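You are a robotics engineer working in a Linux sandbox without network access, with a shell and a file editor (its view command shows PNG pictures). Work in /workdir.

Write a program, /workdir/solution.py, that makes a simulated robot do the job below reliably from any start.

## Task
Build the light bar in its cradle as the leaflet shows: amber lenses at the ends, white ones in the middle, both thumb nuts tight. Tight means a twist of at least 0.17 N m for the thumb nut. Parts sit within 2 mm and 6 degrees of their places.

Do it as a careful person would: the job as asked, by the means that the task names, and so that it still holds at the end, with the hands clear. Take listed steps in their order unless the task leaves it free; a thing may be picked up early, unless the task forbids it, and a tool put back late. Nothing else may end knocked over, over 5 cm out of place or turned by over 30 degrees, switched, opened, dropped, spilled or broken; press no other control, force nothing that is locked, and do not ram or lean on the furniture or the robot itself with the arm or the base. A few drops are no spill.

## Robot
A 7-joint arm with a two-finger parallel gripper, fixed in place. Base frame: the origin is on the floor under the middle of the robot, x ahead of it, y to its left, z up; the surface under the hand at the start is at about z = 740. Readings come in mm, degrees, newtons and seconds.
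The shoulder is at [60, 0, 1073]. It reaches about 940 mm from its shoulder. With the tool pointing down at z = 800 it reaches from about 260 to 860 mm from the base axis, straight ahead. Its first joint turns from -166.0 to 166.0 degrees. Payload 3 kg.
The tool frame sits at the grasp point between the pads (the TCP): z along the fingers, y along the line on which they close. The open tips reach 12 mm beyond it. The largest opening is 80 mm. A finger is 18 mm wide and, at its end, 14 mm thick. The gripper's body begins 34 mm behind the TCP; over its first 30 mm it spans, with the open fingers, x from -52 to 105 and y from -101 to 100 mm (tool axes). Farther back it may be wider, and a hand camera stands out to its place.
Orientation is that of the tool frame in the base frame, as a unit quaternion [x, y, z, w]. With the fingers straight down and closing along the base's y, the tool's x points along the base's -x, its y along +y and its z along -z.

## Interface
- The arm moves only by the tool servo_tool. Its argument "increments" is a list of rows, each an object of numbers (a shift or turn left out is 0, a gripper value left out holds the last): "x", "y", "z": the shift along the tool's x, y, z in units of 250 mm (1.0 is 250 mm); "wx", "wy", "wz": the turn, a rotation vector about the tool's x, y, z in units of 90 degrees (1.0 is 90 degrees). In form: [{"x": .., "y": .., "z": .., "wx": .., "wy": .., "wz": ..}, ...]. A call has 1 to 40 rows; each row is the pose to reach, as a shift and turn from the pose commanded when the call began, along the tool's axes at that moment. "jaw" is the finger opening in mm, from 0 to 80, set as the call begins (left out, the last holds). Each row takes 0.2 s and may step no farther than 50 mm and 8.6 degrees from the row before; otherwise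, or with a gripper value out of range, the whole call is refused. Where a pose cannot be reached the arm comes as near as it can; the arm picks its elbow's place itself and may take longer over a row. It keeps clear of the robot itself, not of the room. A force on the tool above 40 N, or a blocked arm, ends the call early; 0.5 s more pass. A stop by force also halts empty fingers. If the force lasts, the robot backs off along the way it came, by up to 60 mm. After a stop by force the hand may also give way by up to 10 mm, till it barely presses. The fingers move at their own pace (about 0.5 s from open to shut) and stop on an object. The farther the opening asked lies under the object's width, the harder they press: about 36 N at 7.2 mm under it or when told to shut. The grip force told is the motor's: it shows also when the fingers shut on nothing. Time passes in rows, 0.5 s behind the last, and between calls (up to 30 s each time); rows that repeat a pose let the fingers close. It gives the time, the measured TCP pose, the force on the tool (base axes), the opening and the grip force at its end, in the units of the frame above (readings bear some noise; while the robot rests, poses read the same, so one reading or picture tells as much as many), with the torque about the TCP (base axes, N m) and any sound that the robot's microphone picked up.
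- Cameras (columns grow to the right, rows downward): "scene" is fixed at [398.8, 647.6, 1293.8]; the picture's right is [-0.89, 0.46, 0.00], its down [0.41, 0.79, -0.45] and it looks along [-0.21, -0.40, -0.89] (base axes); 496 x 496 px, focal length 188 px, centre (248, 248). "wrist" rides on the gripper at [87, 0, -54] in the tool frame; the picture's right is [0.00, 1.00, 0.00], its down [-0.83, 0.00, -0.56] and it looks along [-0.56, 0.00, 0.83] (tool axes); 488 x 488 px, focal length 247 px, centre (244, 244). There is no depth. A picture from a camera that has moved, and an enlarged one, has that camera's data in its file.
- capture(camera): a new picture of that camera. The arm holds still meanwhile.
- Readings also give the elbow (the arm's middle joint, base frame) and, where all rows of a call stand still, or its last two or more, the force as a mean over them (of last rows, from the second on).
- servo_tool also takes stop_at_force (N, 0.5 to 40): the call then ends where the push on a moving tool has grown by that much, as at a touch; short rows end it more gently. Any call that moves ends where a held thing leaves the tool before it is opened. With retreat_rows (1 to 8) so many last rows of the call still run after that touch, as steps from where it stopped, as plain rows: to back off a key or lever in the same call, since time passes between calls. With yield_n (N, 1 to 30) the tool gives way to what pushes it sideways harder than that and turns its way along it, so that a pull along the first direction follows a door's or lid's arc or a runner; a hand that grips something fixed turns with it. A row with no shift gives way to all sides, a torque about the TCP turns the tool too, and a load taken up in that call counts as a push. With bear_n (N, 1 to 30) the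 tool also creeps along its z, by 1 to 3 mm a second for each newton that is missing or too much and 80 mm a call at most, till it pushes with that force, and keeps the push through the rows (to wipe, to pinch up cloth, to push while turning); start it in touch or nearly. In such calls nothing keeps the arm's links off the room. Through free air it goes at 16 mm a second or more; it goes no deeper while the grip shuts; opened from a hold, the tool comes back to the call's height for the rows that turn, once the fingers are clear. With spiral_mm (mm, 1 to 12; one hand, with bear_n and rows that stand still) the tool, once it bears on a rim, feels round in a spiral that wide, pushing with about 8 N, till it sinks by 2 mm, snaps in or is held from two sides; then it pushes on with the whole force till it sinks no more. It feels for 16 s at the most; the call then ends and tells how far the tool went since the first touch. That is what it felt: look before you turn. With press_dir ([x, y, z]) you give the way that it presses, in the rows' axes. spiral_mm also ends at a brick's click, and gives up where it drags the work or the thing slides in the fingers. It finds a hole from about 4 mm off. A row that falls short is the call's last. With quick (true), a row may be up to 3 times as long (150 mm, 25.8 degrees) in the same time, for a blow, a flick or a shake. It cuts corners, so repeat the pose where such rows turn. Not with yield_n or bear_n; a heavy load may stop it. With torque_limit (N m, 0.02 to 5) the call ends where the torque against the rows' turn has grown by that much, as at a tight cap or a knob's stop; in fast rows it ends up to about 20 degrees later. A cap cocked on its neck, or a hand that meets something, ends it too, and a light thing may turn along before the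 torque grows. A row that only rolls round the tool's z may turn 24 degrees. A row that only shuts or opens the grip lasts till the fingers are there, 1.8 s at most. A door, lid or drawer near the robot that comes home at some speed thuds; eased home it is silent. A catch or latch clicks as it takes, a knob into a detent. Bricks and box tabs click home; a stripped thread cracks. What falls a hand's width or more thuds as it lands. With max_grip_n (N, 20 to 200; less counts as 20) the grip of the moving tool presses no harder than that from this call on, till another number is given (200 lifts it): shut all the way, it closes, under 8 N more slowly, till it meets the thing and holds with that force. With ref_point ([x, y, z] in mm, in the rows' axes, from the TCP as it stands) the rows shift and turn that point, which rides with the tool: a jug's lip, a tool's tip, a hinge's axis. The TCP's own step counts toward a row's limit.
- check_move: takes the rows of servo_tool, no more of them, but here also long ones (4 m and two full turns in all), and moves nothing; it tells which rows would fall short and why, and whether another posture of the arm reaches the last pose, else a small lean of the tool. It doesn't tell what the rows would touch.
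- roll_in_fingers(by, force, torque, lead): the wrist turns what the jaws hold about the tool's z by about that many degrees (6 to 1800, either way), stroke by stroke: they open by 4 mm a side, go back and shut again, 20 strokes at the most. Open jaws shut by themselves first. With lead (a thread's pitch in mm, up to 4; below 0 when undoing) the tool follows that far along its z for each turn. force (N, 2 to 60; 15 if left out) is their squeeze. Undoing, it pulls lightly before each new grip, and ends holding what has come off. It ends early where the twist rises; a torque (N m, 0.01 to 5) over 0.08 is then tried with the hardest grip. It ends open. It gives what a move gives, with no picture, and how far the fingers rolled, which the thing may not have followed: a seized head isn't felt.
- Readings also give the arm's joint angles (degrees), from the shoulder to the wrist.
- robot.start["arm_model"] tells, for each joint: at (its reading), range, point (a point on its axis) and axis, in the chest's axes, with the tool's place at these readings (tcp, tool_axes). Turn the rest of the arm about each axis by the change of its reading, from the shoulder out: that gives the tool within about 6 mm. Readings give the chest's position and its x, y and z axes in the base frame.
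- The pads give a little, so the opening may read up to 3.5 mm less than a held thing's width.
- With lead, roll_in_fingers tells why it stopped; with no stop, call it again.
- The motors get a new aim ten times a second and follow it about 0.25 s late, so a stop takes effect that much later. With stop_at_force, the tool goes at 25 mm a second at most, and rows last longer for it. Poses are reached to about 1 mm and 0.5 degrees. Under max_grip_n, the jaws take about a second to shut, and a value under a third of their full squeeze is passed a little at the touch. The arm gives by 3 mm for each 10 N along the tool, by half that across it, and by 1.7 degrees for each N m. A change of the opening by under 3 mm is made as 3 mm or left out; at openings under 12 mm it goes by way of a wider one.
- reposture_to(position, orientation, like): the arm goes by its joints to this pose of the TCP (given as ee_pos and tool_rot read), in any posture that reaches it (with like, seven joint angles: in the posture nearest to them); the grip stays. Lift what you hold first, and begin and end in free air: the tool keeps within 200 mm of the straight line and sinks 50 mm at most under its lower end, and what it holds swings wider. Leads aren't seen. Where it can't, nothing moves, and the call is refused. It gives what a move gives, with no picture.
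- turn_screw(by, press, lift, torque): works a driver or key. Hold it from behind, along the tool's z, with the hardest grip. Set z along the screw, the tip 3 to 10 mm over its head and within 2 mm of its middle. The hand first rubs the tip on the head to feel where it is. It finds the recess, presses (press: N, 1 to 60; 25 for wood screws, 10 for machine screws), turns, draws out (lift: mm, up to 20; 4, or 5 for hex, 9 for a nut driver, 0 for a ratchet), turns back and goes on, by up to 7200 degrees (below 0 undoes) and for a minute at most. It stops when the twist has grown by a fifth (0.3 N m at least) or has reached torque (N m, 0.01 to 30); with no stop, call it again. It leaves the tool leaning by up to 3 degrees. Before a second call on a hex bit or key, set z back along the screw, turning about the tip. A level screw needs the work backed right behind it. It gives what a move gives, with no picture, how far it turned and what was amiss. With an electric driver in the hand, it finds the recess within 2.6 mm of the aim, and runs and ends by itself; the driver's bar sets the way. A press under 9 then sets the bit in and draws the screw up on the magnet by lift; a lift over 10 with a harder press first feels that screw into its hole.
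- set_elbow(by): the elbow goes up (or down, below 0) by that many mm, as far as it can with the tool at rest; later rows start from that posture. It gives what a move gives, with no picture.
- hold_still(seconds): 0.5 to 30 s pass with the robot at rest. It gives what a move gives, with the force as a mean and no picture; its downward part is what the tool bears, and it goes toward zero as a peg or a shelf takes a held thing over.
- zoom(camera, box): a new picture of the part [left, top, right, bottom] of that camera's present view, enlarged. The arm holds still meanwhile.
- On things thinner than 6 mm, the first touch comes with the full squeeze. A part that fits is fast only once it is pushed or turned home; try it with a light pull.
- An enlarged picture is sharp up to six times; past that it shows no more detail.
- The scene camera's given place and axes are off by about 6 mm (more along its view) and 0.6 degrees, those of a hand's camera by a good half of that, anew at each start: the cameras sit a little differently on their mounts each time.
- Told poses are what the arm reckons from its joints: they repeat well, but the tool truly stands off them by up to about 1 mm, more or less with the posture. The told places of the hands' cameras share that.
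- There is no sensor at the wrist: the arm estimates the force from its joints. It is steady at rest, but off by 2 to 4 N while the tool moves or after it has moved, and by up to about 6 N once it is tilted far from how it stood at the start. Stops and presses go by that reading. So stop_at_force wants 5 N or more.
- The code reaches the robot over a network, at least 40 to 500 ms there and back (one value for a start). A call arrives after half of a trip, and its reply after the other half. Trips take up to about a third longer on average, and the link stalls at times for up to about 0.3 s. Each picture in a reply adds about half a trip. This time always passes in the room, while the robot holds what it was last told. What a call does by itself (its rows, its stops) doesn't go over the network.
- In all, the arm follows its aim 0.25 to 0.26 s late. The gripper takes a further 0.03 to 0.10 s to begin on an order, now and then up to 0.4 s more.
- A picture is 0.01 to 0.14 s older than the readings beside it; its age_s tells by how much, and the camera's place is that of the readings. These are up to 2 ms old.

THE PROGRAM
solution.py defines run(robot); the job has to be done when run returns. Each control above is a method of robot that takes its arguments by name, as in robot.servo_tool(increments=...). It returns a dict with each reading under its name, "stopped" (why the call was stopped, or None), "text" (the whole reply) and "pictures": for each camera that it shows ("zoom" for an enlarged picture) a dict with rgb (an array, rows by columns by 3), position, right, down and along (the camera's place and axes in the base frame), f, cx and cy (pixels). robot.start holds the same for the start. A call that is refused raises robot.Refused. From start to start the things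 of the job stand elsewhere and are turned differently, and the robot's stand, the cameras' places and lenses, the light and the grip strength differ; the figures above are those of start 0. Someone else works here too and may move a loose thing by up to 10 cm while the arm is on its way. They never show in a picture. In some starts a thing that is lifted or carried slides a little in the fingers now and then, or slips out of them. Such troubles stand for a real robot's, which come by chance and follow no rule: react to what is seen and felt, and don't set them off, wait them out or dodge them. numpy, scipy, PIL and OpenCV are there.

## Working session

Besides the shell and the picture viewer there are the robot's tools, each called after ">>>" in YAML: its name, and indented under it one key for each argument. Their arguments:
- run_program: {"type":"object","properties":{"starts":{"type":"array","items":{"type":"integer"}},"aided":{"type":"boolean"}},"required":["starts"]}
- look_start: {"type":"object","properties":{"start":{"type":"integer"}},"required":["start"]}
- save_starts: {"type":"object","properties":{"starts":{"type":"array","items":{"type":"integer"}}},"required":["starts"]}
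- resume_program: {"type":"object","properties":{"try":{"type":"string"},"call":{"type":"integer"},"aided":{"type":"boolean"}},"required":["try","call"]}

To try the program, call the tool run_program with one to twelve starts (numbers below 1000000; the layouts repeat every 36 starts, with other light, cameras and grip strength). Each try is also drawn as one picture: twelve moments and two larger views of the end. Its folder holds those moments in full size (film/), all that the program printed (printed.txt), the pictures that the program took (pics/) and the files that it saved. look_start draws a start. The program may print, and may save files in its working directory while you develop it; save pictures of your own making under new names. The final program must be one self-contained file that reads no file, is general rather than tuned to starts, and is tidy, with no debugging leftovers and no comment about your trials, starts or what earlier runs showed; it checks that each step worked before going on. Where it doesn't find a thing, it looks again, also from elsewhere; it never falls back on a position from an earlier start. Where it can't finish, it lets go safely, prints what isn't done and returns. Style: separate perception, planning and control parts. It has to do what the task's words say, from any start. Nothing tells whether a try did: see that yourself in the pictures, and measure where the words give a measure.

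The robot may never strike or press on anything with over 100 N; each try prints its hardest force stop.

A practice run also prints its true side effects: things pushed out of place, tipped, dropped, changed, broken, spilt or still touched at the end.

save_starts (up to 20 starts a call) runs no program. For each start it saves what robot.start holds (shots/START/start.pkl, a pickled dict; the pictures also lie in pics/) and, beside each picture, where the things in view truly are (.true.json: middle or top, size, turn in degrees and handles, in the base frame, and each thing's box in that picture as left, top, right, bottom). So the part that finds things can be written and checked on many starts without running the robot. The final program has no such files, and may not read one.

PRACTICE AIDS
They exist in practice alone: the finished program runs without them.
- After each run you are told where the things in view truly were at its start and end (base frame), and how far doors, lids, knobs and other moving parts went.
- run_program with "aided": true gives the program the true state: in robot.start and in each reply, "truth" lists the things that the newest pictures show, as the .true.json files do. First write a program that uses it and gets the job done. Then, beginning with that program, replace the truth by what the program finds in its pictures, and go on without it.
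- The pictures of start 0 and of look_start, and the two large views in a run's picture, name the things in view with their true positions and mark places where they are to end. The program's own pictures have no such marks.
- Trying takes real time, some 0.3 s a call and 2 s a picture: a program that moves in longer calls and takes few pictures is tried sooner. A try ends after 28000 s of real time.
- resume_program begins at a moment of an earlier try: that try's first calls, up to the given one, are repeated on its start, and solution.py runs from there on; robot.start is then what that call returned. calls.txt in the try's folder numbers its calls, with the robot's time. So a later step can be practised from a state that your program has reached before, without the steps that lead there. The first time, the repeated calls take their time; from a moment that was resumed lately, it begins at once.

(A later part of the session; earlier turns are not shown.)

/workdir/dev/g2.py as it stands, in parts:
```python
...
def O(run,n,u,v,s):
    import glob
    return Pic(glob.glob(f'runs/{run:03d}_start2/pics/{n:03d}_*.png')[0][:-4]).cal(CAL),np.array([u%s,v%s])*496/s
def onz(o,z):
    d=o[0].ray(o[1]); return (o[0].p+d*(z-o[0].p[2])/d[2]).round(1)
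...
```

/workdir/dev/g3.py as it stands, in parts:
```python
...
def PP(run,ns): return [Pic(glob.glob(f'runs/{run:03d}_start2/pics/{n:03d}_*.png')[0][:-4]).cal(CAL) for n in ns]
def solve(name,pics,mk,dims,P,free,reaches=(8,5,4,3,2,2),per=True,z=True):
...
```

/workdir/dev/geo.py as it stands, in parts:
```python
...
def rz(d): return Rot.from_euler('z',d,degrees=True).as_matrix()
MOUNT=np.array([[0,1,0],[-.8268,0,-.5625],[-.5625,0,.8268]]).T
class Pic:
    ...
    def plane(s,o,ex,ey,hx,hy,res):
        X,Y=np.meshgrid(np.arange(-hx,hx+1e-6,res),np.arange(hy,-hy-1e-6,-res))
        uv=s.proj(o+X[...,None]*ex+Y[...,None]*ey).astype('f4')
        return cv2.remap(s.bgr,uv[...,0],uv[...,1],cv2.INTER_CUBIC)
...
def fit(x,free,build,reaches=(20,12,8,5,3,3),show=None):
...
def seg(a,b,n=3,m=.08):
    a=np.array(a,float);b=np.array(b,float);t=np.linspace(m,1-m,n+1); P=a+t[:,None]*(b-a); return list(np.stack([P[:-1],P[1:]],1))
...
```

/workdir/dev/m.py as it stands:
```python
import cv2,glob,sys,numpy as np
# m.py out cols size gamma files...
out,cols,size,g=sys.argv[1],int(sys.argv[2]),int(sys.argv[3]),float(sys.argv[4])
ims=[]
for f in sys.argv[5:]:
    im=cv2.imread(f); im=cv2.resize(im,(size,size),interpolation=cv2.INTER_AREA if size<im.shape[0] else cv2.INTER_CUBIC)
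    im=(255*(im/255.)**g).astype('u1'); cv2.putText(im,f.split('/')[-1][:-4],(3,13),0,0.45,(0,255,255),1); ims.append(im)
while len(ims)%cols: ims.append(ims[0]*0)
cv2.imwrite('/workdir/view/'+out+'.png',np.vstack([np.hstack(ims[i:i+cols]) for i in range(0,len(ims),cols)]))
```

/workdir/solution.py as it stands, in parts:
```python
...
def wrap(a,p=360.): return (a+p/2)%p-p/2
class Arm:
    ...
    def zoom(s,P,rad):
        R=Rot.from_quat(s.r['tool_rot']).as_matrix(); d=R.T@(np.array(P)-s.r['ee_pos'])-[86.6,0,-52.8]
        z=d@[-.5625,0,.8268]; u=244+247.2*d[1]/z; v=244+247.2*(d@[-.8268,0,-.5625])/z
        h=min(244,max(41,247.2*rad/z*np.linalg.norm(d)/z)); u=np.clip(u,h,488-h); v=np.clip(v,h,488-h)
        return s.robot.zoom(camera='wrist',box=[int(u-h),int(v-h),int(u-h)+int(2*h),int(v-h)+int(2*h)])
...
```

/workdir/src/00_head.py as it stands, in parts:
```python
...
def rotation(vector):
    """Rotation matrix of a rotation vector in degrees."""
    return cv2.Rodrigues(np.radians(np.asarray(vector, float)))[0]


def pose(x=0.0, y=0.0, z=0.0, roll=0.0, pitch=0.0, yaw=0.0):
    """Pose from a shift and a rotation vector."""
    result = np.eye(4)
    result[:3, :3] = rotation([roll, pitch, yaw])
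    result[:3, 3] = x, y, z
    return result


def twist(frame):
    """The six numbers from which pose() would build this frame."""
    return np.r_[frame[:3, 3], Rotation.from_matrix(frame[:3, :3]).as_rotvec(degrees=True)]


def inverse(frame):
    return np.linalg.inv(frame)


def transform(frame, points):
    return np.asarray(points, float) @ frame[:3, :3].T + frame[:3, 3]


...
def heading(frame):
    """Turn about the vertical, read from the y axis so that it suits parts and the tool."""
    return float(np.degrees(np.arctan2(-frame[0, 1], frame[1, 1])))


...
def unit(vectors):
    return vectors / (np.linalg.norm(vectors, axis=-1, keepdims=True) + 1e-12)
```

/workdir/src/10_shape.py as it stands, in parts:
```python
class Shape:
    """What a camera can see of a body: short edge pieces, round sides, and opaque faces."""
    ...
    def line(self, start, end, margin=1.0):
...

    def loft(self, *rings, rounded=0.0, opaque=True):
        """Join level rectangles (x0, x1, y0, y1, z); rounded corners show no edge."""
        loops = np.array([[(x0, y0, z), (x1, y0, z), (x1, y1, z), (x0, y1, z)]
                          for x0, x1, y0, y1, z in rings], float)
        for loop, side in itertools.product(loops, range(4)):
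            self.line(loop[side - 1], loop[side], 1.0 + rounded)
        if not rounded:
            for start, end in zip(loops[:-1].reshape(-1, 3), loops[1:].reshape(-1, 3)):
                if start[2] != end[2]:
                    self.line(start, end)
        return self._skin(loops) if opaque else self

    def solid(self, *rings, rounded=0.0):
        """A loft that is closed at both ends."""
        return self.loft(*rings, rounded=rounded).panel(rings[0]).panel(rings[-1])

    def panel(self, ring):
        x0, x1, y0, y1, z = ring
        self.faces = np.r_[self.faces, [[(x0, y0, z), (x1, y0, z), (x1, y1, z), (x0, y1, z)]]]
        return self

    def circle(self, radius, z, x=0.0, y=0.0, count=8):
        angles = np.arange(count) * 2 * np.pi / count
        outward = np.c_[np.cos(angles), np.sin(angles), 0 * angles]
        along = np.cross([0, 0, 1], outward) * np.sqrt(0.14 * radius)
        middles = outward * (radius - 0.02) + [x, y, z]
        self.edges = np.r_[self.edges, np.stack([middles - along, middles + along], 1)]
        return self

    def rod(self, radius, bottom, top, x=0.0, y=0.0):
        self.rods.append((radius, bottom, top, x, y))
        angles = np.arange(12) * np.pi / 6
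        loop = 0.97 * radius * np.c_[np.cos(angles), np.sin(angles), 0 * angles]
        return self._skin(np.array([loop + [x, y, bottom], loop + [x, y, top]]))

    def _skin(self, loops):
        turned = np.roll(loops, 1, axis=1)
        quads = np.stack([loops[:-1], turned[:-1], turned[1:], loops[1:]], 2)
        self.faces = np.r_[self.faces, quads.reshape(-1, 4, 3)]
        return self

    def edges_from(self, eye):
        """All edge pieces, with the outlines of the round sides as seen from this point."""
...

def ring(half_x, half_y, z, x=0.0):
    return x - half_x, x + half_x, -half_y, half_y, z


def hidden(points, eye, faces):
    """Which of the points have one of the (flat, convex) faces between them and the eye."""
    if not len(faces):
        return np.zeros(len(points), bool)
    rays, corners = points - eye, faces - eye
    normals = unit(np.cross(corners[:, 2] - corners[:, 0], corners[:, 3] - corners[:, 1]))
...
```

View /workdir/view/a.png

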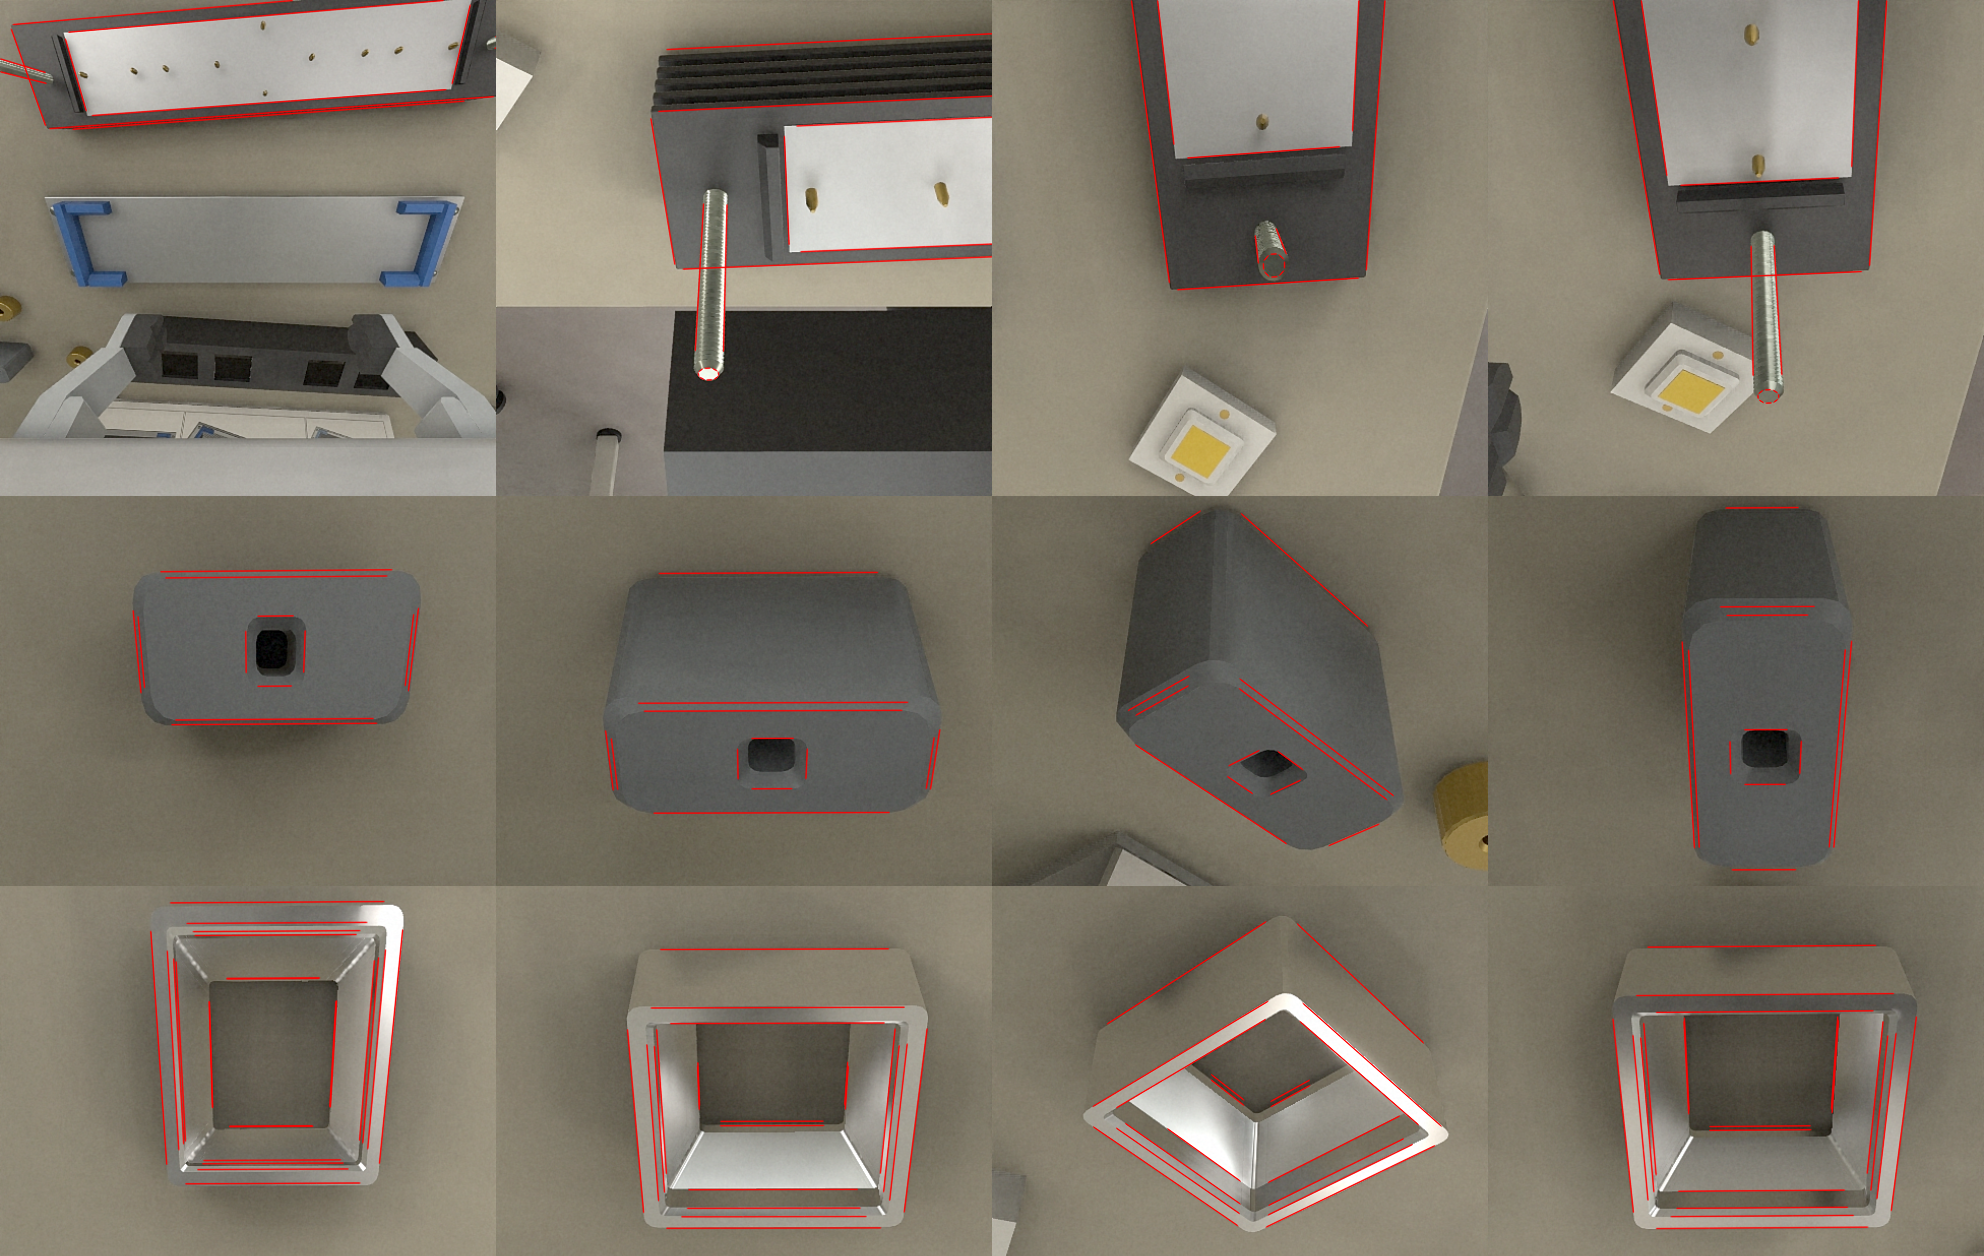

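```bash
cd /workdir; cat > dev/g5.py <<'E'
import sys; sys.path.insert(0,'dev')
from g3 import *
from g2 import *
def tool(n):
    p=PP(8,[n])[0]; T=np.eye(4); T[:3,:3]=p.R0@MOUNT.T; T[:3,3]=p.p0-T[:3,:3]@[86.6,0,-52.8]
    p.p=transform(inverse(T),p.p); p.R=T[:3,:3].T@p.R; return p
ps=[(tool(75),80.1),(tool(78),42),(tool(80),19.9),(tool(82),0)]
x=dict(X=0,Y=0,hw=8.7,zt=9.3,zb=-7,pw=8.2,fw=13.2,pw2=8.2,fw2=13.2,w3=0)
def build(x):
    out=[]
    for p,w in ps:
        E=[]
        if w==0: w=x['w3']
        for s in (-1,1):
            Y=lambda y:x['Y']+s*(w/2+y); X=x['X']+x['hw']; Xb=x['X']-x['hw']
            E+=seg((X,Y(1),x['zt']),(X,Y(7.5),x['zt']),2)+seg((X,Y(x['pw']),x['zt']),(X,Y(x['pw2']),x['zb']),3)+seg((X,Y(x['fw']),x['zt']),(X,Y(x['fw2']),x['zb']),3)+seg((X,Y(1),x['zb']),(X,Y(6),x['zb']),2)+seg((Xb,Y(1),x['zb']),(Xb,Y(6),x['zb']),2)
        out.append((p,np.array(E)))
    return out
x=fit(x,list(x),build,(10,8,5,3,2,2),show='a')
im=cv2.imread('view/a.png'); cv2.imwrite('view/a.png',im[190:430])
B=lambda n,u,v:O(8,n,u,v,440); A=lambda n,u,v:O(10,n,u,v,380)
p=PP(10,[47])[0]
pins=[onz((p,np.array(uv)*488/496),767) for uv in [(83,74.5),(134,70.5),(165.5,68),(217,64.5),(312,57),(365,53),(399,50),(453,46),(263,25.5),(265,93)]]
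c=np.mean(pins,0); print([(rz(93.4).T@(q-c))[:2].round(1).tolist() for q in pins])
def block(hx,hy,h,c,ho,c2,b): return Shape().solid(ring(hx,hy,b),ring(hx,hy,h-c2),ring(hx-c,hy-c,h),rounded=4).loft(ring(ho,ho,h),rounded=1)
def refl(w,h,i,i2,h2,o,oh,h3): return Shape().loft(ring(w,w,0),ring(w,w,h),ring(i,i,h),ring(i2,i2,h2),ring(i2,i2,h3),ring(o,o,oh),ring(o,o,0),rounded=2.5)
solve('blk',PP(7,[44,46,49,51]),block,dict(hx=11,hy=23.8,h=35,c=1.2,ho=4.8,c2=2,b=1),(595.3,-225.2,740.4,-4.6),'hx hy h c ho c2 b'.split(),per=False,z=False,reaches=(5,4,4,3,2,2))
solve('rf',PP(7,[66,68,71,73]),refl,dict(w=21,h=17,i=18.5,i2=17.3,h2=15,o=12.4,oh=2.5,h3=11.5),(443,340,740.3,14.4),'w h i i2 h2 o oh h3'.split(),per=True,z=False,reaches=(5,4,4,3,2,2))
# straight-down views with a mm grid
ims=[]
for n,P,z,a in [(66,(442.98,340.11),757.3,14.36),(44,(595.32,-225.34),775.4,-4.55)]:
    p=PP(7,[n])[0]; im=p.plane(np.array([*P,z]),rz(a)[:,0],rz(a)[:,1],26,26,.1).astype('f4').sum(2); print(n,(rz(a).T@(p.p-[*P,z])).round(1))
    for pr in (im[240:280].mean(0),im[:,240:280].mean(1)):
        g=abs(gaussian_filter1d(np.log(pr+60),1.5,order=1)); print([(round((i-260)/10,1),int(g[i]*1e3)) for i in range(1,520) if g[i]>g[i-1] and g[i]>=g[i+1] and g[i]>.004])
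E
python3 dev/g5.py | grep -v "^n.*'A': [-0-9.]*}"
```

```text
n 95 med px 0.14 {'X': -0.07, 'Y': 0.15, 'hw': 8.83, 'zt': 9.36, 'zb': -5.58, 'pw': 9.44, 'fw': 14.33, 'pw2': 9.45, 'fw2': 14.46, 'w3': -2.3}
[[-112.9, 0.1], [-80.5, 0.1], [-60.8, 0.1], [-28.8, -0.1], [29.1, -0.1], [60.7, -0.1], [80.8, 0.0], [112.4, -0.0], [0.0, 16.9], [0.0, -17.0]]
blk
n 93 med px 0.4 {'X': 595.36, 'Y': -225.28, 'A': -4.66, 'hx': 10.93, 'hy': 24.1, 'h': 35.02, 'c': 0.88, 'ho': 4.95, 'c2': 1.68, 'b': 1.22}
n 86 med px 0.27 {'X': 595.37, 'Y': -225.3, 'A': -4.68, 'hx': 10.92, 'hy': 24.09, 'h': 35.0, 'c': 0.85, 'ho': 4.96, 'c2': 1.68, 'b': 1.09}
rf
n 245 med px 0.37 {'X': 442.99, 'Y': 340.13, 'A': 14.38, 'w': 21.01, 'h': 17.12, 'i': 18.44, 'i2': 17.59, 'h2': 15.61, 'o': 12.26, 'oh': 3.26, 'h3': 11.59}
n 241 med px 0.11 {'X': 443.4, 'Y': 340.22, 'A': 14.36, 'w': 21.04, 'h': 16.96, 'i': 18.48, 'i2': 17.56, 'h2': 15.94, 'o': 12.29, 'oh': 3.09, 'h3': 11.49}
66 [ -1.1  -4.6 142. ]
[(-23.7, 5), (-22.6, 10), (-20.8, 11), (-20.4, 5), (-18.1, 111), (-17.0, 136), (-16.6, 5), (-14.8, 4), (-14.1, 6), (-13.6, 4), (-12.7, 4), (-10.9, 177), (-10.1, 20), (-8.9, 8), (-7.7, 8), (-6.3, 13), (-4.6, 5), (-3.3, 9), (-2.3, 8), (-1.9, 4), (-0.4, 4), (0.3, 8), (3.1, 6), (3.5, 7), (7.1, 4), (8.5, 5), (9.1, 5), (10.7, 12), (11.4, 106), (11.8, 8), (14.5, 4), (14.8, 4), (17.4, 11), (17.9, 111), (18.5, 7), (18.9, 63), (19.4, 5), (20.4, 5), (21.4, 73), (21.9, 5), (24.7, 4), (25.7, 7)]
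[(-25.8, 4), (-23.9, 5), (-22.4, 5), (-21.5, 19), (-21.1, 225), (-20.6, 9), (-19.9, 4), (-18.5, 142), (-18.0, 7), (-17.4, 96), (-16.7, 134), (-16.3, 7), (-15.3, 6), (-14.3, 5), (-13.6, 6), (-12.1, 8), (-11.4, 4), (-10.7, 132), (-10.2, 15), (-9.6, 8), (-8.7, 7), (-3.3, 6), (-2.0, 5), (-1.2, 4), (1.2, 4), (3.3, 4), (4.2, 8), (8.1, 5), (9.2, 4), (10.0, 4), (10.5, 10), (11.1, 21), (11.6, 140), (12.1, 6), (16.1, 4), (17.0, 33), (17.4, 128), (18.5, 97), (18.9, 6), (20.0, 5), (21.0, 68), (21.5, 6), (22.1, 6), (23.5, 7), (25.3, 5)]
44 [ -2.5  -3.7 123.2]
[(-24.1, 412), (-16.9, 6), (-12.7, 4), (-11.6, 8), (-10.7, 31), (-9.9, 19), (-8.2, 4), (-4.9, 122), (-4.1, 6), (-3.7, 4), (-3.0, 212), (-2.0, 4), (-1.6, 10), (-1.1, 12), (-0.7, 12), (-0.2, 13), (0.5, 9), (1.0, 7), (2.3, 101), (3.4, 132), (4.6, 8), (9.6, 4), (10.2, 79), (10.6, 9), (11.0, 50), (11.9, 12), (13.1, 7), (13.9, 11), (14.8, 9), (15.2, 10), (15.8, 12), (16.7, 8), (17.1, 4), (17.5, 4), (18.1, 4), (18.8, 7), (20.6, 5), (21.3, 5), (23.9, 4), (25.6, 5)]
[(-24.7, 4), (-23.7, 30), (-22.2, 16), (-21.8, 4), (-16.0, 4), (-10.3, 6), (-5.6, 4), (-5.2, 69), (-4.3, 21), (-3.5, 99), (-2.0, 92), (-1.3, 5), (-0.9, 7), (-0.3, 5), (0.2, 4), (0.5, 11), (1.5, 7), (2.3, 12), (3.2, 295), (3.9, 11), (4.8, 52), (5.2, 4), (5.9, 4), (9.1, 4), (11.1, 4), (21.8, 40), (23.1, 7), (23.5, 28), (25.1, 5)]
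```

View /workdir/view/a.png

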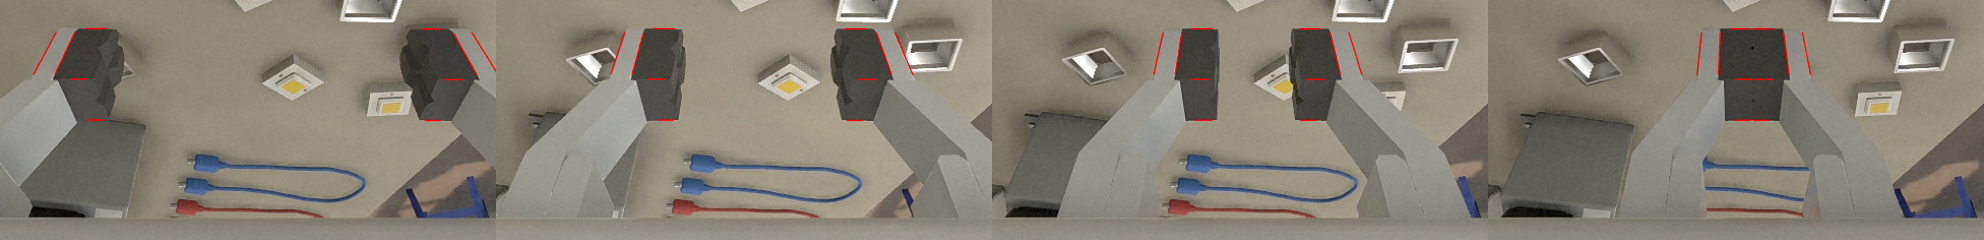

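```bash
cd /workdir
cat > src/20_parts.py <<'E'

# ======================================================================================
# The kit
# ======================================================================================

STUD_X = 137.0
SPOTS_X = (-97.0, -45.0, 45.0, 97.0)
CRADLE_FLOOR = 6.0
STUD_TOP = 73.0
ENDS = (-1, 1)


def cradle_shape():
    shape = Shape(17).solid(ring(174.6, 41.6, 0), ring(174.6, 41.6, 6))
    for end in ENDS:
        wall, lip, back, nose = end * 150.4, end * 153.9, end * 160.4, end * 120.4
        shape.solid((wall, back, -38.4, 38.4, 6), (wall, back, -38.4, 38.4, 13),
                    (lip, back, -38.4, 38.4, 18))
        for side in ENDS:
            shape.solid((nose, wall, side * 28.4, side * 38.4, 6),
                        (nose, wall, side * 28.4, side * 38.4, 13),
                        (nose, wall, side * 31.9, side * 38.4, 18))
    return shape


def sink_shape():
    shape = Shape(14).solid(ring(150, 28, 0), ring(150, 28, 23.5), rounded=1)
    shape.loft(ring(119, 22, 24), rounded=1)
    for end in ENDS:
        shape.rod(2.95, 27, 61, end * STUD_X).rod(2.95, 62, 72, end * STUD_X)
        shape.circle(2.0, STUD_TOP, end * STUD_X)
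    return shape


def driver_shape():
    shape = Shape().solid(ring(18, 22, 0), ring(18, 22, 26)).loft(ring(15, 11, 26.1))
    return shape.circle(1.8, 26.1, y=17).circle(1.8, 26.1, y=-17)


def module_shape():
    shape = Shape().solid(ring(20, 20, 0), ring(20, 20, 10)).loft(ring(8, 8, 14.1))
    return shape.panel(ring(12, 12, 12.5)).circle(1.8, 10.1, x=16).circle(1.8, 10.1, x=-16)


def reflector_shape():
    profile = (21, 0), (21, 17), (18.5, 17), (17.5, 16), (17.5, 11.5), (12.3, 3), (12.3, 0.1)
    return Shape().loft(*(ring(half, half, z) for half, z in profile), rounded=2)


def lens_shape():
    shape = Shape().solid(ring(21, 21, 4.9), ring(21, 21, 12.2), ring(20.2, 20.2, 13), rounded=2)
    return shape.circle(16.4, 13, count=16).circle(14.9, 13, count=12)


def block_shape():
    shape = Shape(7).solid(ring(11, 24, 1), ring(11, 24, 33), ring(10, 22, 35), rounded=3.5)
    return shape.loft(ring(5, 5, 35), rounded=1)


def cover_shape():
    shape = Shape(14).loft(ring(150, 28, 37)).panel(ring(150, 28, 37))
    for x in SPOTS_X:
        shape.loft(ring(18, 18, 37, x))
    for end in ENDS:
        shape.circle(3.7, 37, end * STUD_X).line((-150, end * 28, 0), (150, end * 28, 0))
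    return shape.hide(ring(150, 28, 0), ring(150, 28, 37))


def nut_shape():
    shape = Shape(5).rod(11.95, 0, 11.5).circle(11.95, 0.5, count=24)
    return shape.circle(11.45, 12, count=24).circle(4.4, 12, count=12)


@dataclass(frozen=True, eq=False)
class Kind:
    """A sort of part. Patches are (colour, x, y, half x, half y) on its top, later ones on top."""
    name: str
    shape: Shape
    size: tuple
    symmetry: float
    grip_z: float
    patches: tuple


CRADLE = Kind("cradle", cradle_shape(), (350, 84, 18), 180, 0, (
    ("neutral", 0, 0, 110, 34), *(("blue", end * 155, 0, 4, 36) for end in ENDS),
    *(("blue", end * 136, side * 33.5, 14, 4) for end in ENDS for side in ENDS)))
SINK = Kind("heat sink", sink_shape(), (300, 56, 24), 180, 16, (
    ("black", 0, 0, 149, 27), (None, 0, 0, 121, 23), ("white", 0, 0, 117, 20)))
DRIVER = Kind("driver block", driver_shape(), (36, 44, 26), 180, 18, (
    ("blue", 0, 0, 17, 21), (None, 0, 0, 17, 13), ("neutral", 0, 0, 13, 9)))
MODULE = Kind("LED module", module_shape(), (40, 40, 14), 180, 11.4, (
    ("white", 0, 0, 18, 18), (None, 0, 0, 10, 10), ("yellow", 0, 0, 6, 6)))
REFLECTOR = Kind("reflector", reflector_shape(), (42, 42, 17), 90, 12.4, (
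    ("plain", 0, 0, 30, 30), (None, 0, 0, 25, 25), ("busy", 0, 0, 21, 21),
    (None, 0, 0, 16, 16), ("dull", 0, 0, 7, 7)))
AMBER_LENS = Kind("amber lens", lens_shape(), (42, 42, 13), 90, 15.2, (
    ("dull", 0, 0, 29, 29), (None, 0, 0, 24, 24), ("amber", 0, 0, 20, 20)))
WHITE_LENS = Kind("white lens", lens_shape(), (42, 42, 13), 90, 15.2, (
    ("dim", 0, 0, 29, 29), (None, 0, 0, 24, 24), ("white", 0, 0, 20, 20),
    ("neutral", 0, 0, 7, 7)))
BLOCK = Kind("end block", block_shape(), (22, 48, 35), 180, 26, (
    ("grey", 0, 0, 10, 22), (None, 0, 0, 6, 6), ("black", 0, 0, 2, 2)))
COVER = Kind("window cover", cover_shape(), (300, 56, 37), 180, 31, (
    ("black", 0, 0, 149, 27), *((None, x, 0, 19, 19) for x in SPOTS_X)))
NUT = Kind("thumb nut", nut_shape(), (24, 24, 12), 15, 11.2, (
    ("dull", 0, 0, 20, 20), (None, 0, 0, 15, 15), ("yellow", 0, 0, 8, 8), (None, 0, 0, 4, 4)))
LOOSE_KINDS = SINK, DRIVER, MODULE, REFLECTOR, AMBER_LENS, WHITE_LENS, BLOCK, COVER, NUT

TIP_REACH = 9.4


def hand_shape(opening):
    """The fingers and the palm in the tool frame; only the pads' edges are looked for."""
    shape = Shape(5).hide(ring(20, 100, -35), ring(32, 100, -100))
    for side in ENDS:
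        inner, seam, outer = (side * (opening / 2 + depth) for depth in (0, 9.45, 14.4))
        near, far = side * (opening / 2 + 1), side * (opening / 2 + 8)
        for x, z in (8.8, TIP_REACH), (8.8, -5.6), (-8.8, -5.6):
            shape.line((x, near, z), (x, far, z))
        for y in seam, outer:
            shape.line((8.8, y, TIP_REACH), (8.8, y, -5.6))
        shape.hide((-9.5, 9.5, inner, outer + side, 10.2), (-9.5, 9.5, inner, outer + side, -6.3))
        knuckle = side * (opening / 2 + 28)
        shape.hide((-10, 10, near, outer + 3 * side, -5), (-11, 11, far, knuckle, -22),
                   (-11, 11, far, knuckle, -45))
    return shape

E
python3 - <<'E'
s=open('/workdir/src/10_shape.py').read()
s=s.replace('''    def loft(self, *rings, rounded=0.0, opaque=True):
        """Join level rectangles (x0, x1, y0, y1, z); rounded corners show no edge."""
        loops = np.array([[(x0, y0, z), (x1, y0, z), (x1, y1, z), (x0, y1, z)]
                          for x0, x1, y0, y1, z in rings], float)
''','''    def loft(self, *rings, rounded=0.0):
        """Join level rectangles; rounded corners show no edge."""
        loops = ring_corners(rings)
''').replace("        return self._skin(loops) if opaque else self\n",'''        return self._skin(loops)

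    def hide(self, *rings):
        """Like loft, but with no edges to look for."""
        return self._skin(ring_corners(rings))
''').replace('''    def panel(self, ring):
        x0, x1, y0, y1, z = ring
        self.faces = np.r_[self.faces, [[(x0, y0, z), (x1, y0, z), (x1, y1, z), (x0, y1, z)]]]
''','''    def panel(self, outline):
        self.faces = np.r_[self.faces, ring_corners([outline])]
''').replace('''def ring(half_x, half_y, z, x=0.0):
    return x - half_x, x + half_x, -half_y, half_y, z
''','''def ring(half_x, half_y, z, x=0.0):
    """A level rectangle as (x0, x1, y0, y1, z)."""
    return x - half_x, x + half_x, -half_y, half_y, z


def ring_corners(rings):
    return np.array([[(x0, y0, z), (x1, y0, z), (x1, y1, z), (x0, y1, z)]
                     for x0, x1, y0, y1, z in rings], float)
''')
open('/workdir/src/10_shape.py','w').write(s)
E
cat > src/30_match.py <<'E'

# ======================================================================================
# Perception
# ======================================================================================

TOLD_MOUNT = pose(86.65, 0, -52.75, pitch=-34.23) @ pose(yaw=90)


class Picture:
    """A picture with its camera. For the wrist camera, mount is its true pose on the tool."""

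    def __init__(self, data, mount=None, opening=None):
        self.rgb = np.asarray(data["rgb"], np.float32)
        self.focal = data["f"]
        self.centre = np.array([data["cx"], data["cy"]]) - 0.5
        self.camera = pose(*data["position"])
        axes = np.c_[data["right"], data["down"], data["along"]]
        self.camera[:3, :3] = Rotation.from_matrix(axes).as_matrix()
        self.screen = np.zeros((0, 4, 3))
        self.opening = opening
        if mount is not None:
            self.tool = self.camera @ inverse(TOLD_MOUNT)
            self.screen = transform(self.tool, hand_shape(opening).faces)
            self.remount(mount)

    def remount(self, mount):
        self.camera = self.tool @ mount

    @property
    def eye(self):
        return self.camera[:3, 3]

    def project(self, points):
        local = (points - self.eye) @ self.camera[:3, :3]
        return self.centre + self.focal * local[..., :2] / np.maximum(local[..., 2:], 1e-3)

    def shows(self, points, faces=()):
        """Which points are inside the picture and hidden by neither the hand nor the faces."""
        pixels = self.project(points)
        inside = ((pixels > 2) & (pixels < np.array(self.rgb.shape[1::-1]) - 3)).all(1)
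        return inside & ~hidden(points, self.eye, np.concatenate([self.screen, *faces]))

    def sample(self, pixels):
        flat = pixels.reshape(-1, pixels.shape[-2], 2).astype(np.float32)
        values = cv2.remap(self.rgb, flat, None, cv2.INTER_LINEAR, borderMode=cv2.BORDER_REPLICATE)
        return values.reshape(*pixels.shape[:-1], 3)


@dataclass
class Match:
    """A fitted pose, the share of the visible edge pieces that were found, and its certainty."""
    pose: np.ndarray
    support: float = 0.0
    pieces: int = 0
    information: np.ndarray = field(default_factory=lambda: np.zeros((6, 6)))


def scan_edges(picture, ends, normals, reach):
    """For each piece and each offset across it: the nearest edge's offset and its clearness."""
    offsets = np.arange(-reach, reach + 1.0)
    along = ends[:, :1] + np.linspace(0, 1, 16)[:, None] * (ends[:, 1:] - ends[:, :1])
    profiles = picture.sample(along[:, :, None] + offsets[:, None] * normals[:, None, None]).mean(1)
    slope = np.linalg.norm(ndimage.gaussian_filter1d(profiles, 0.9, axis=1, order=1), axis=2)
    before, after = np.roll(slope, 1, axis=1), np.roll(slope, -1, axis=1)
    noise = np.clip(3.5 * np.percentile(slope, 25), 0.8, 2.5)
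    peaks = (slope > before) & (slope >= after) & (slope > noise)
    peaks &= slope > 0.3 * ndimage.maximum_filter1d(slope, 7, axis=1)
    peaks[:, [0, -1]] = False
    places = offsets + 0.5 * (before - after) / np.minimum(before - 2 * slope + after, -1e-6)
    nearest = ndimage.distance_transform_edt(~peaks, (1e4, 1), False, True)[1]
    clearness = peaks * slope ** 2 / (slope ** 2 + 2 * noise ** 2)
    return np.take_along_axis(places, nearest, 1), np.take_along_axis(clearness, nearest, 1)


def match_once(picture, shape, start, prior, spread, scatter, faces):
    """Slide the projected edges onto those of the picture, from many starts near this pose."""
    edges = shape.edges_from(transform(inverse(start), picture.eye))
    placed = transform(start, edges)
    seen = picture.shows(placed.reshape(-1, 3), [transform(start, shape.faces), *faces])
    ends = picture.project(placed)
    keep = seen.reshape(-1, 2).all(1) & (np.linalg.norm(ends[:, 1] - ends[:, 0], axis=1) > 0.7)
    if keep.sum() < 6:
        return Match(start)
    edges, ends = edges[keep], ends[keep]
    normals = unit(ends[:, 1] - ends[:, 0]) @ np.array([[0, 1], [-1, 0]])
    nudged = [picture.project(transform(start @ pose(*step), edges)) for step in 0.01 * np.eye(6)]
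    jacobian = 100 * np.einsum("pnk,nk->np", (np.array(nudged) - ends).mean(2), normals)
    reach = int(np.clip(2.5 * scatter * np.linalg.norm(jacobian * spread, axis=1).max(), 3, 70)) + 5
    places, clearness = scan_edges(picture, ends, normals, reach)

    rows, pull, stiffness = np.arange(len(edges)), twist(inverse(start) @ prior), 1 / spread ** 2
    steps = np.random.default_rng(0).normal(size=(250 if scatter else 1, 6)) * spread * scatter
    steps[0] = 0
    for width in 4, 3, 2, 1.5, 1, 1, 0.8, 0.8:
        shifts = steps @ jacobian.T
        columns = np.clip(np.rint(shifts).astype(int) + reach, 0, 2 * reach)
        found = places[rows, columns]
        weights = clearness[rows, columns] * np.exp(-0.5 * ((found - shifts) / width) ** 2)
        information = (weights[:, None] * jacobian.T) @ jacobian
        wanted = (weights * found) @ jacobian + stiffness * pull
        steps = np.linalg.solve(information + np.diag(stiffness), wanted[..., None])[..., 0]
    best = np.argmax(weights.sum(1) - 0.3 * ((steps - pull) ** 2) @ stiffness)
    return Match(start @ pose(*steps[best]), weights[best].mean(), len(edges), information[best])


def match(picture, shape, guess, spread, faces=()):
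    """Fit a shape to a picture. Spread is the doubt in the guess, along and about its axes."""
    result = Match(guess)
    for scatter in 1.0, 0.4, 0.0:
        result = match_once(picture, shape, result.pose, guess, np.array(spread, float),
                            scatter, faces)
    return result

E
cat > src/50_kin.py <<'E'

# ======================================================================================
# Planning
# ======================================================================================

def tool_pose(position, yaw, tilt=0.0):
    """The tool pointing down. At yaw 0 the camera is on the -x side; tilt lifts the camera."""
    return pose(*position, yaw=yaw) @ pose(pitch=180 + tilt)


def tool_tilt(tool):
    return float(np.degrees(np.arctan2(tool[2, 0], -tool[2, 2])))


class Kinematics:
    """The arm's own model, used to choose postures that stay clear of the joint limits."""

    def __init__(self, start):
        model = start["arm_model"]
        chest = pose(*start["chest position"])
        chest[:3, :3] = np.transpose(start["chest axes"])
        self.zero = np.array(model["at"], float)
        self.low, self.high = np.array(model["range"], float).T
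        self.points = transform(chest, model["point"])
        self.axes = np.array(model["axis"]) @ chest[:3, :3].T
        tool = pose(*model["tcp"])
        tool[:3, :3] = np.transpose(model["tool_axes"])
        self.tool = chest @ tool
        self.shoulder = self.points[0]

    def polar(self, frame):
        """Distance and bearing from the shoulder, seen from above."""
        x, y = frame[:2, 3] - self.shoulder[:2]
        return float(np.hypot(x, y)), float(np.degrees(np.arctan2(y, x)))

    def place(self, distance, bearing, z):
        x, y, _ = self.shoulder + rotation([0, 0, bearing])[:, 0] * distance
        return np.array([x, y, z])

    def wrist_turn(self, tool):
        """Roughly what the last joint reads at this pose."""
        middle = (self.low[6] + self.high[6]) / 2
        return middle + wrap(self.polar(tool)[1] - heading(tool) - middle)

    def forward(self, joints):
        moved, points, axes = np.eye(4), [], []
        for point, axis, angle in zip(self.points, self.axes, joints - self.zero):
            points.append(transform(moved, point))
            axes.append(moved[:3, :3] @ axis)
            moved[:3, :3] = moved[:3, :3] @ rotation(axis * angle)
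            moved[:3, 3] = points[-1] - moved[:3, :3] @ point
        return moved @ self.tool, np.array(points), np.array(axes)

    def posture(self, tool, swings=(0, 15, -15, 30, -30)):
        """Joint angles for a pose, with the elbow as upright as may be; None if out of reach."""
        margin = np.array([3, 3, 3, 1, 3, 3, 4])
        for swing in swings:
            joints = self._solve(tool, swing)
            if joints is None:
                return None
            if (joints > self.low + margin).all() and (joints < self.high - margin).all():
                return joints if joints[3] > 34 else None
        return None

    def _solve(self, tool, swing):
        joints = np.array([self.polar(tool)[1] - swing, 25, swing, 120, 0, 35,
                           self.wrist_turn(tool)])
        free = [0, 1, 3, 4, 5, 6]
        for _ in range(30):
            reached, points, axes = self.forward(joints)
            turn = cv2.Rodrigues(tool[:3, :3] @ reached[:3, :3].T)[0].ravel()
            error = np.r_[tool[:3, 3] - reached[:3, 3], 300 * turn]
            if np.linalg.norm(error) < 0.3:
                return joints
            jacobian = np.c_[np.cross(axes, reached[:3, 3] - points), 300 * axes][free].T
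            step = np.linalg.solve(jacobian.T @ jacobian + 25 * np.eye(6), jacobian.T @ error)
            joints[free] += np.degrees(step) * min(1, 0.35 / abs(step).max())
        return None

E
cat > src/70_arm.py <<'E'

# ======================================================================================
# Control
# ======================================================================================

class Arm:
    """Moves the tool. Every move is reckoned from the newest reading."""

    def __init__(self, robot, kinematics):
        self.robot, self.kinematics = robot, kinematics
        self.reading = robot.start

    @property
    def tool(self):
        frame = pose(*self.reading["ee_pos"])
        frame[:3, :3] = Rotation.from_quat(self.reading["tool_rot"]).as_matrix()
        return frame

    @property
    def opening(self):
        return self.reading["gripper_width"]

    def _note(self, reading):
        """Keep a reply; true if the move ran to its end."""
        self.reading = reading
        return not reading["stopped"] and "out of reach" not in reading["text"]

    def _rows(self, poses):
        origin, scale = inverse(self.tool), np.repeat([250.0, 90.0], 3)
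        names = "x", "y", "z", "wx", "wy", "wz"
        return [dict(zip(names, (twist(origin @ aim) / scale).tolist())) for aim in poses]

    def follow(self, waypoints, step=40.0, rest=0, **options):
        """Go straight through the waypoints; false if the arm was stopped or fell short."""
        poses = subdivide([self.tool, *waypoints], step, 7.5)
        poses += poses[-1:] * rest
        for first in range(0, len(poses), 22):
            rows = self._rows(poses[first:first + 22])
            if not self._note(self.robot.servo_tool(increments=rows, **options)):
                return False
        return True

    def jaws(self, opening, rows=3):
        self._note(self.robot.servo_tool(increments=[{"z": 0.0}] * rows, jaw=float(opening)))

    def swing(self, goal):
        """Go by the joints, which also brings the elbow back upright."""
        joints = self.kinematics.posture(goal)
        if joints is None:
            return False
        try:
            return self._note(self.robot.reposture_to(
                position=goal[:3, 3].tolist(), like=joints.tolist(),
                orientation=Rotation.from_matrix(goal[:3, :3]).as_quat().tolist()))
        except self.robot.Refused:
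            return False


def subdivide(waypoints, step, turn):
    """Poses along straight lines through the waypoints, leaving out the first."""
    poses = []
    for start, end in zip(waypoints, waypoints[1:]):
        change = twist(inverse(start) @ end)
        parts = max(np.linalg.norm(change[:3]) / step, np.linalg.norm(change[3:]) / turn)
        count = max(1, int(np.ceil(parts)))
        poses += [start @ pose(*change * (index + 1) / count) for index in range(count)]
    return poses

E
cat > dev/e4.py <<'E'
def run(robot):
    K=Kinematics(robot.start); a=Arm(robot,K); T=robot.start['truth']
    r,az=K.polar(a.tool); p=a.tool[:3,3].copy(); p[2]=1040
    for d in (-90,0,90):
        print(a.swing(tool_pose(p,az+d,0))); robot.capture(camera='wrist')
    hs=[t for t in T if 'sink' in t['name']][0]; cv=[t for t in T if 'cover' in t['name']][0]
    c=(np.array(hs['centre'])+cv['centre'])/2; az=K.polar(pose(*c))[1]
    n=45*round((az+wrap(hs['yaw']+90-az,180))/45); F=pose(c[0],c[1],0,yaw=n+90)
    for x in (-300,-60,180,420):
        r,b=K.polar(F@pose(x)); print(a.swing(tool_pose(K.place(min(r,700),b,1030),n+90,20)),a.reading['joint angles'])
        robot.zoom(camera='wrist',box=[0,10,300,310]); robot.zoom(camera='wrist',box=[188,10,488,310])
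    print(a.swing(tool_pose([c[0],c[1],900],n,0))); r=robot.capture(camera='wrist'); print([t for t in r['truth'] if 'leaf' in t['name']])
    print(a.swing(tool_pose(transform(F,[-60,0,880]),n+90,0))); robot.zoom(camera='wrist',box=[64,0,424,360])
    robot.zoom(camera='wrist',box=[54,108,434,488]); a.jaws(20); robot.zoom(camera='wrist',box=[144,240,344,440]); print(a.opening)
E
cat src/*.py dev/e4.py > solution.py
```

```text
(no output)
```

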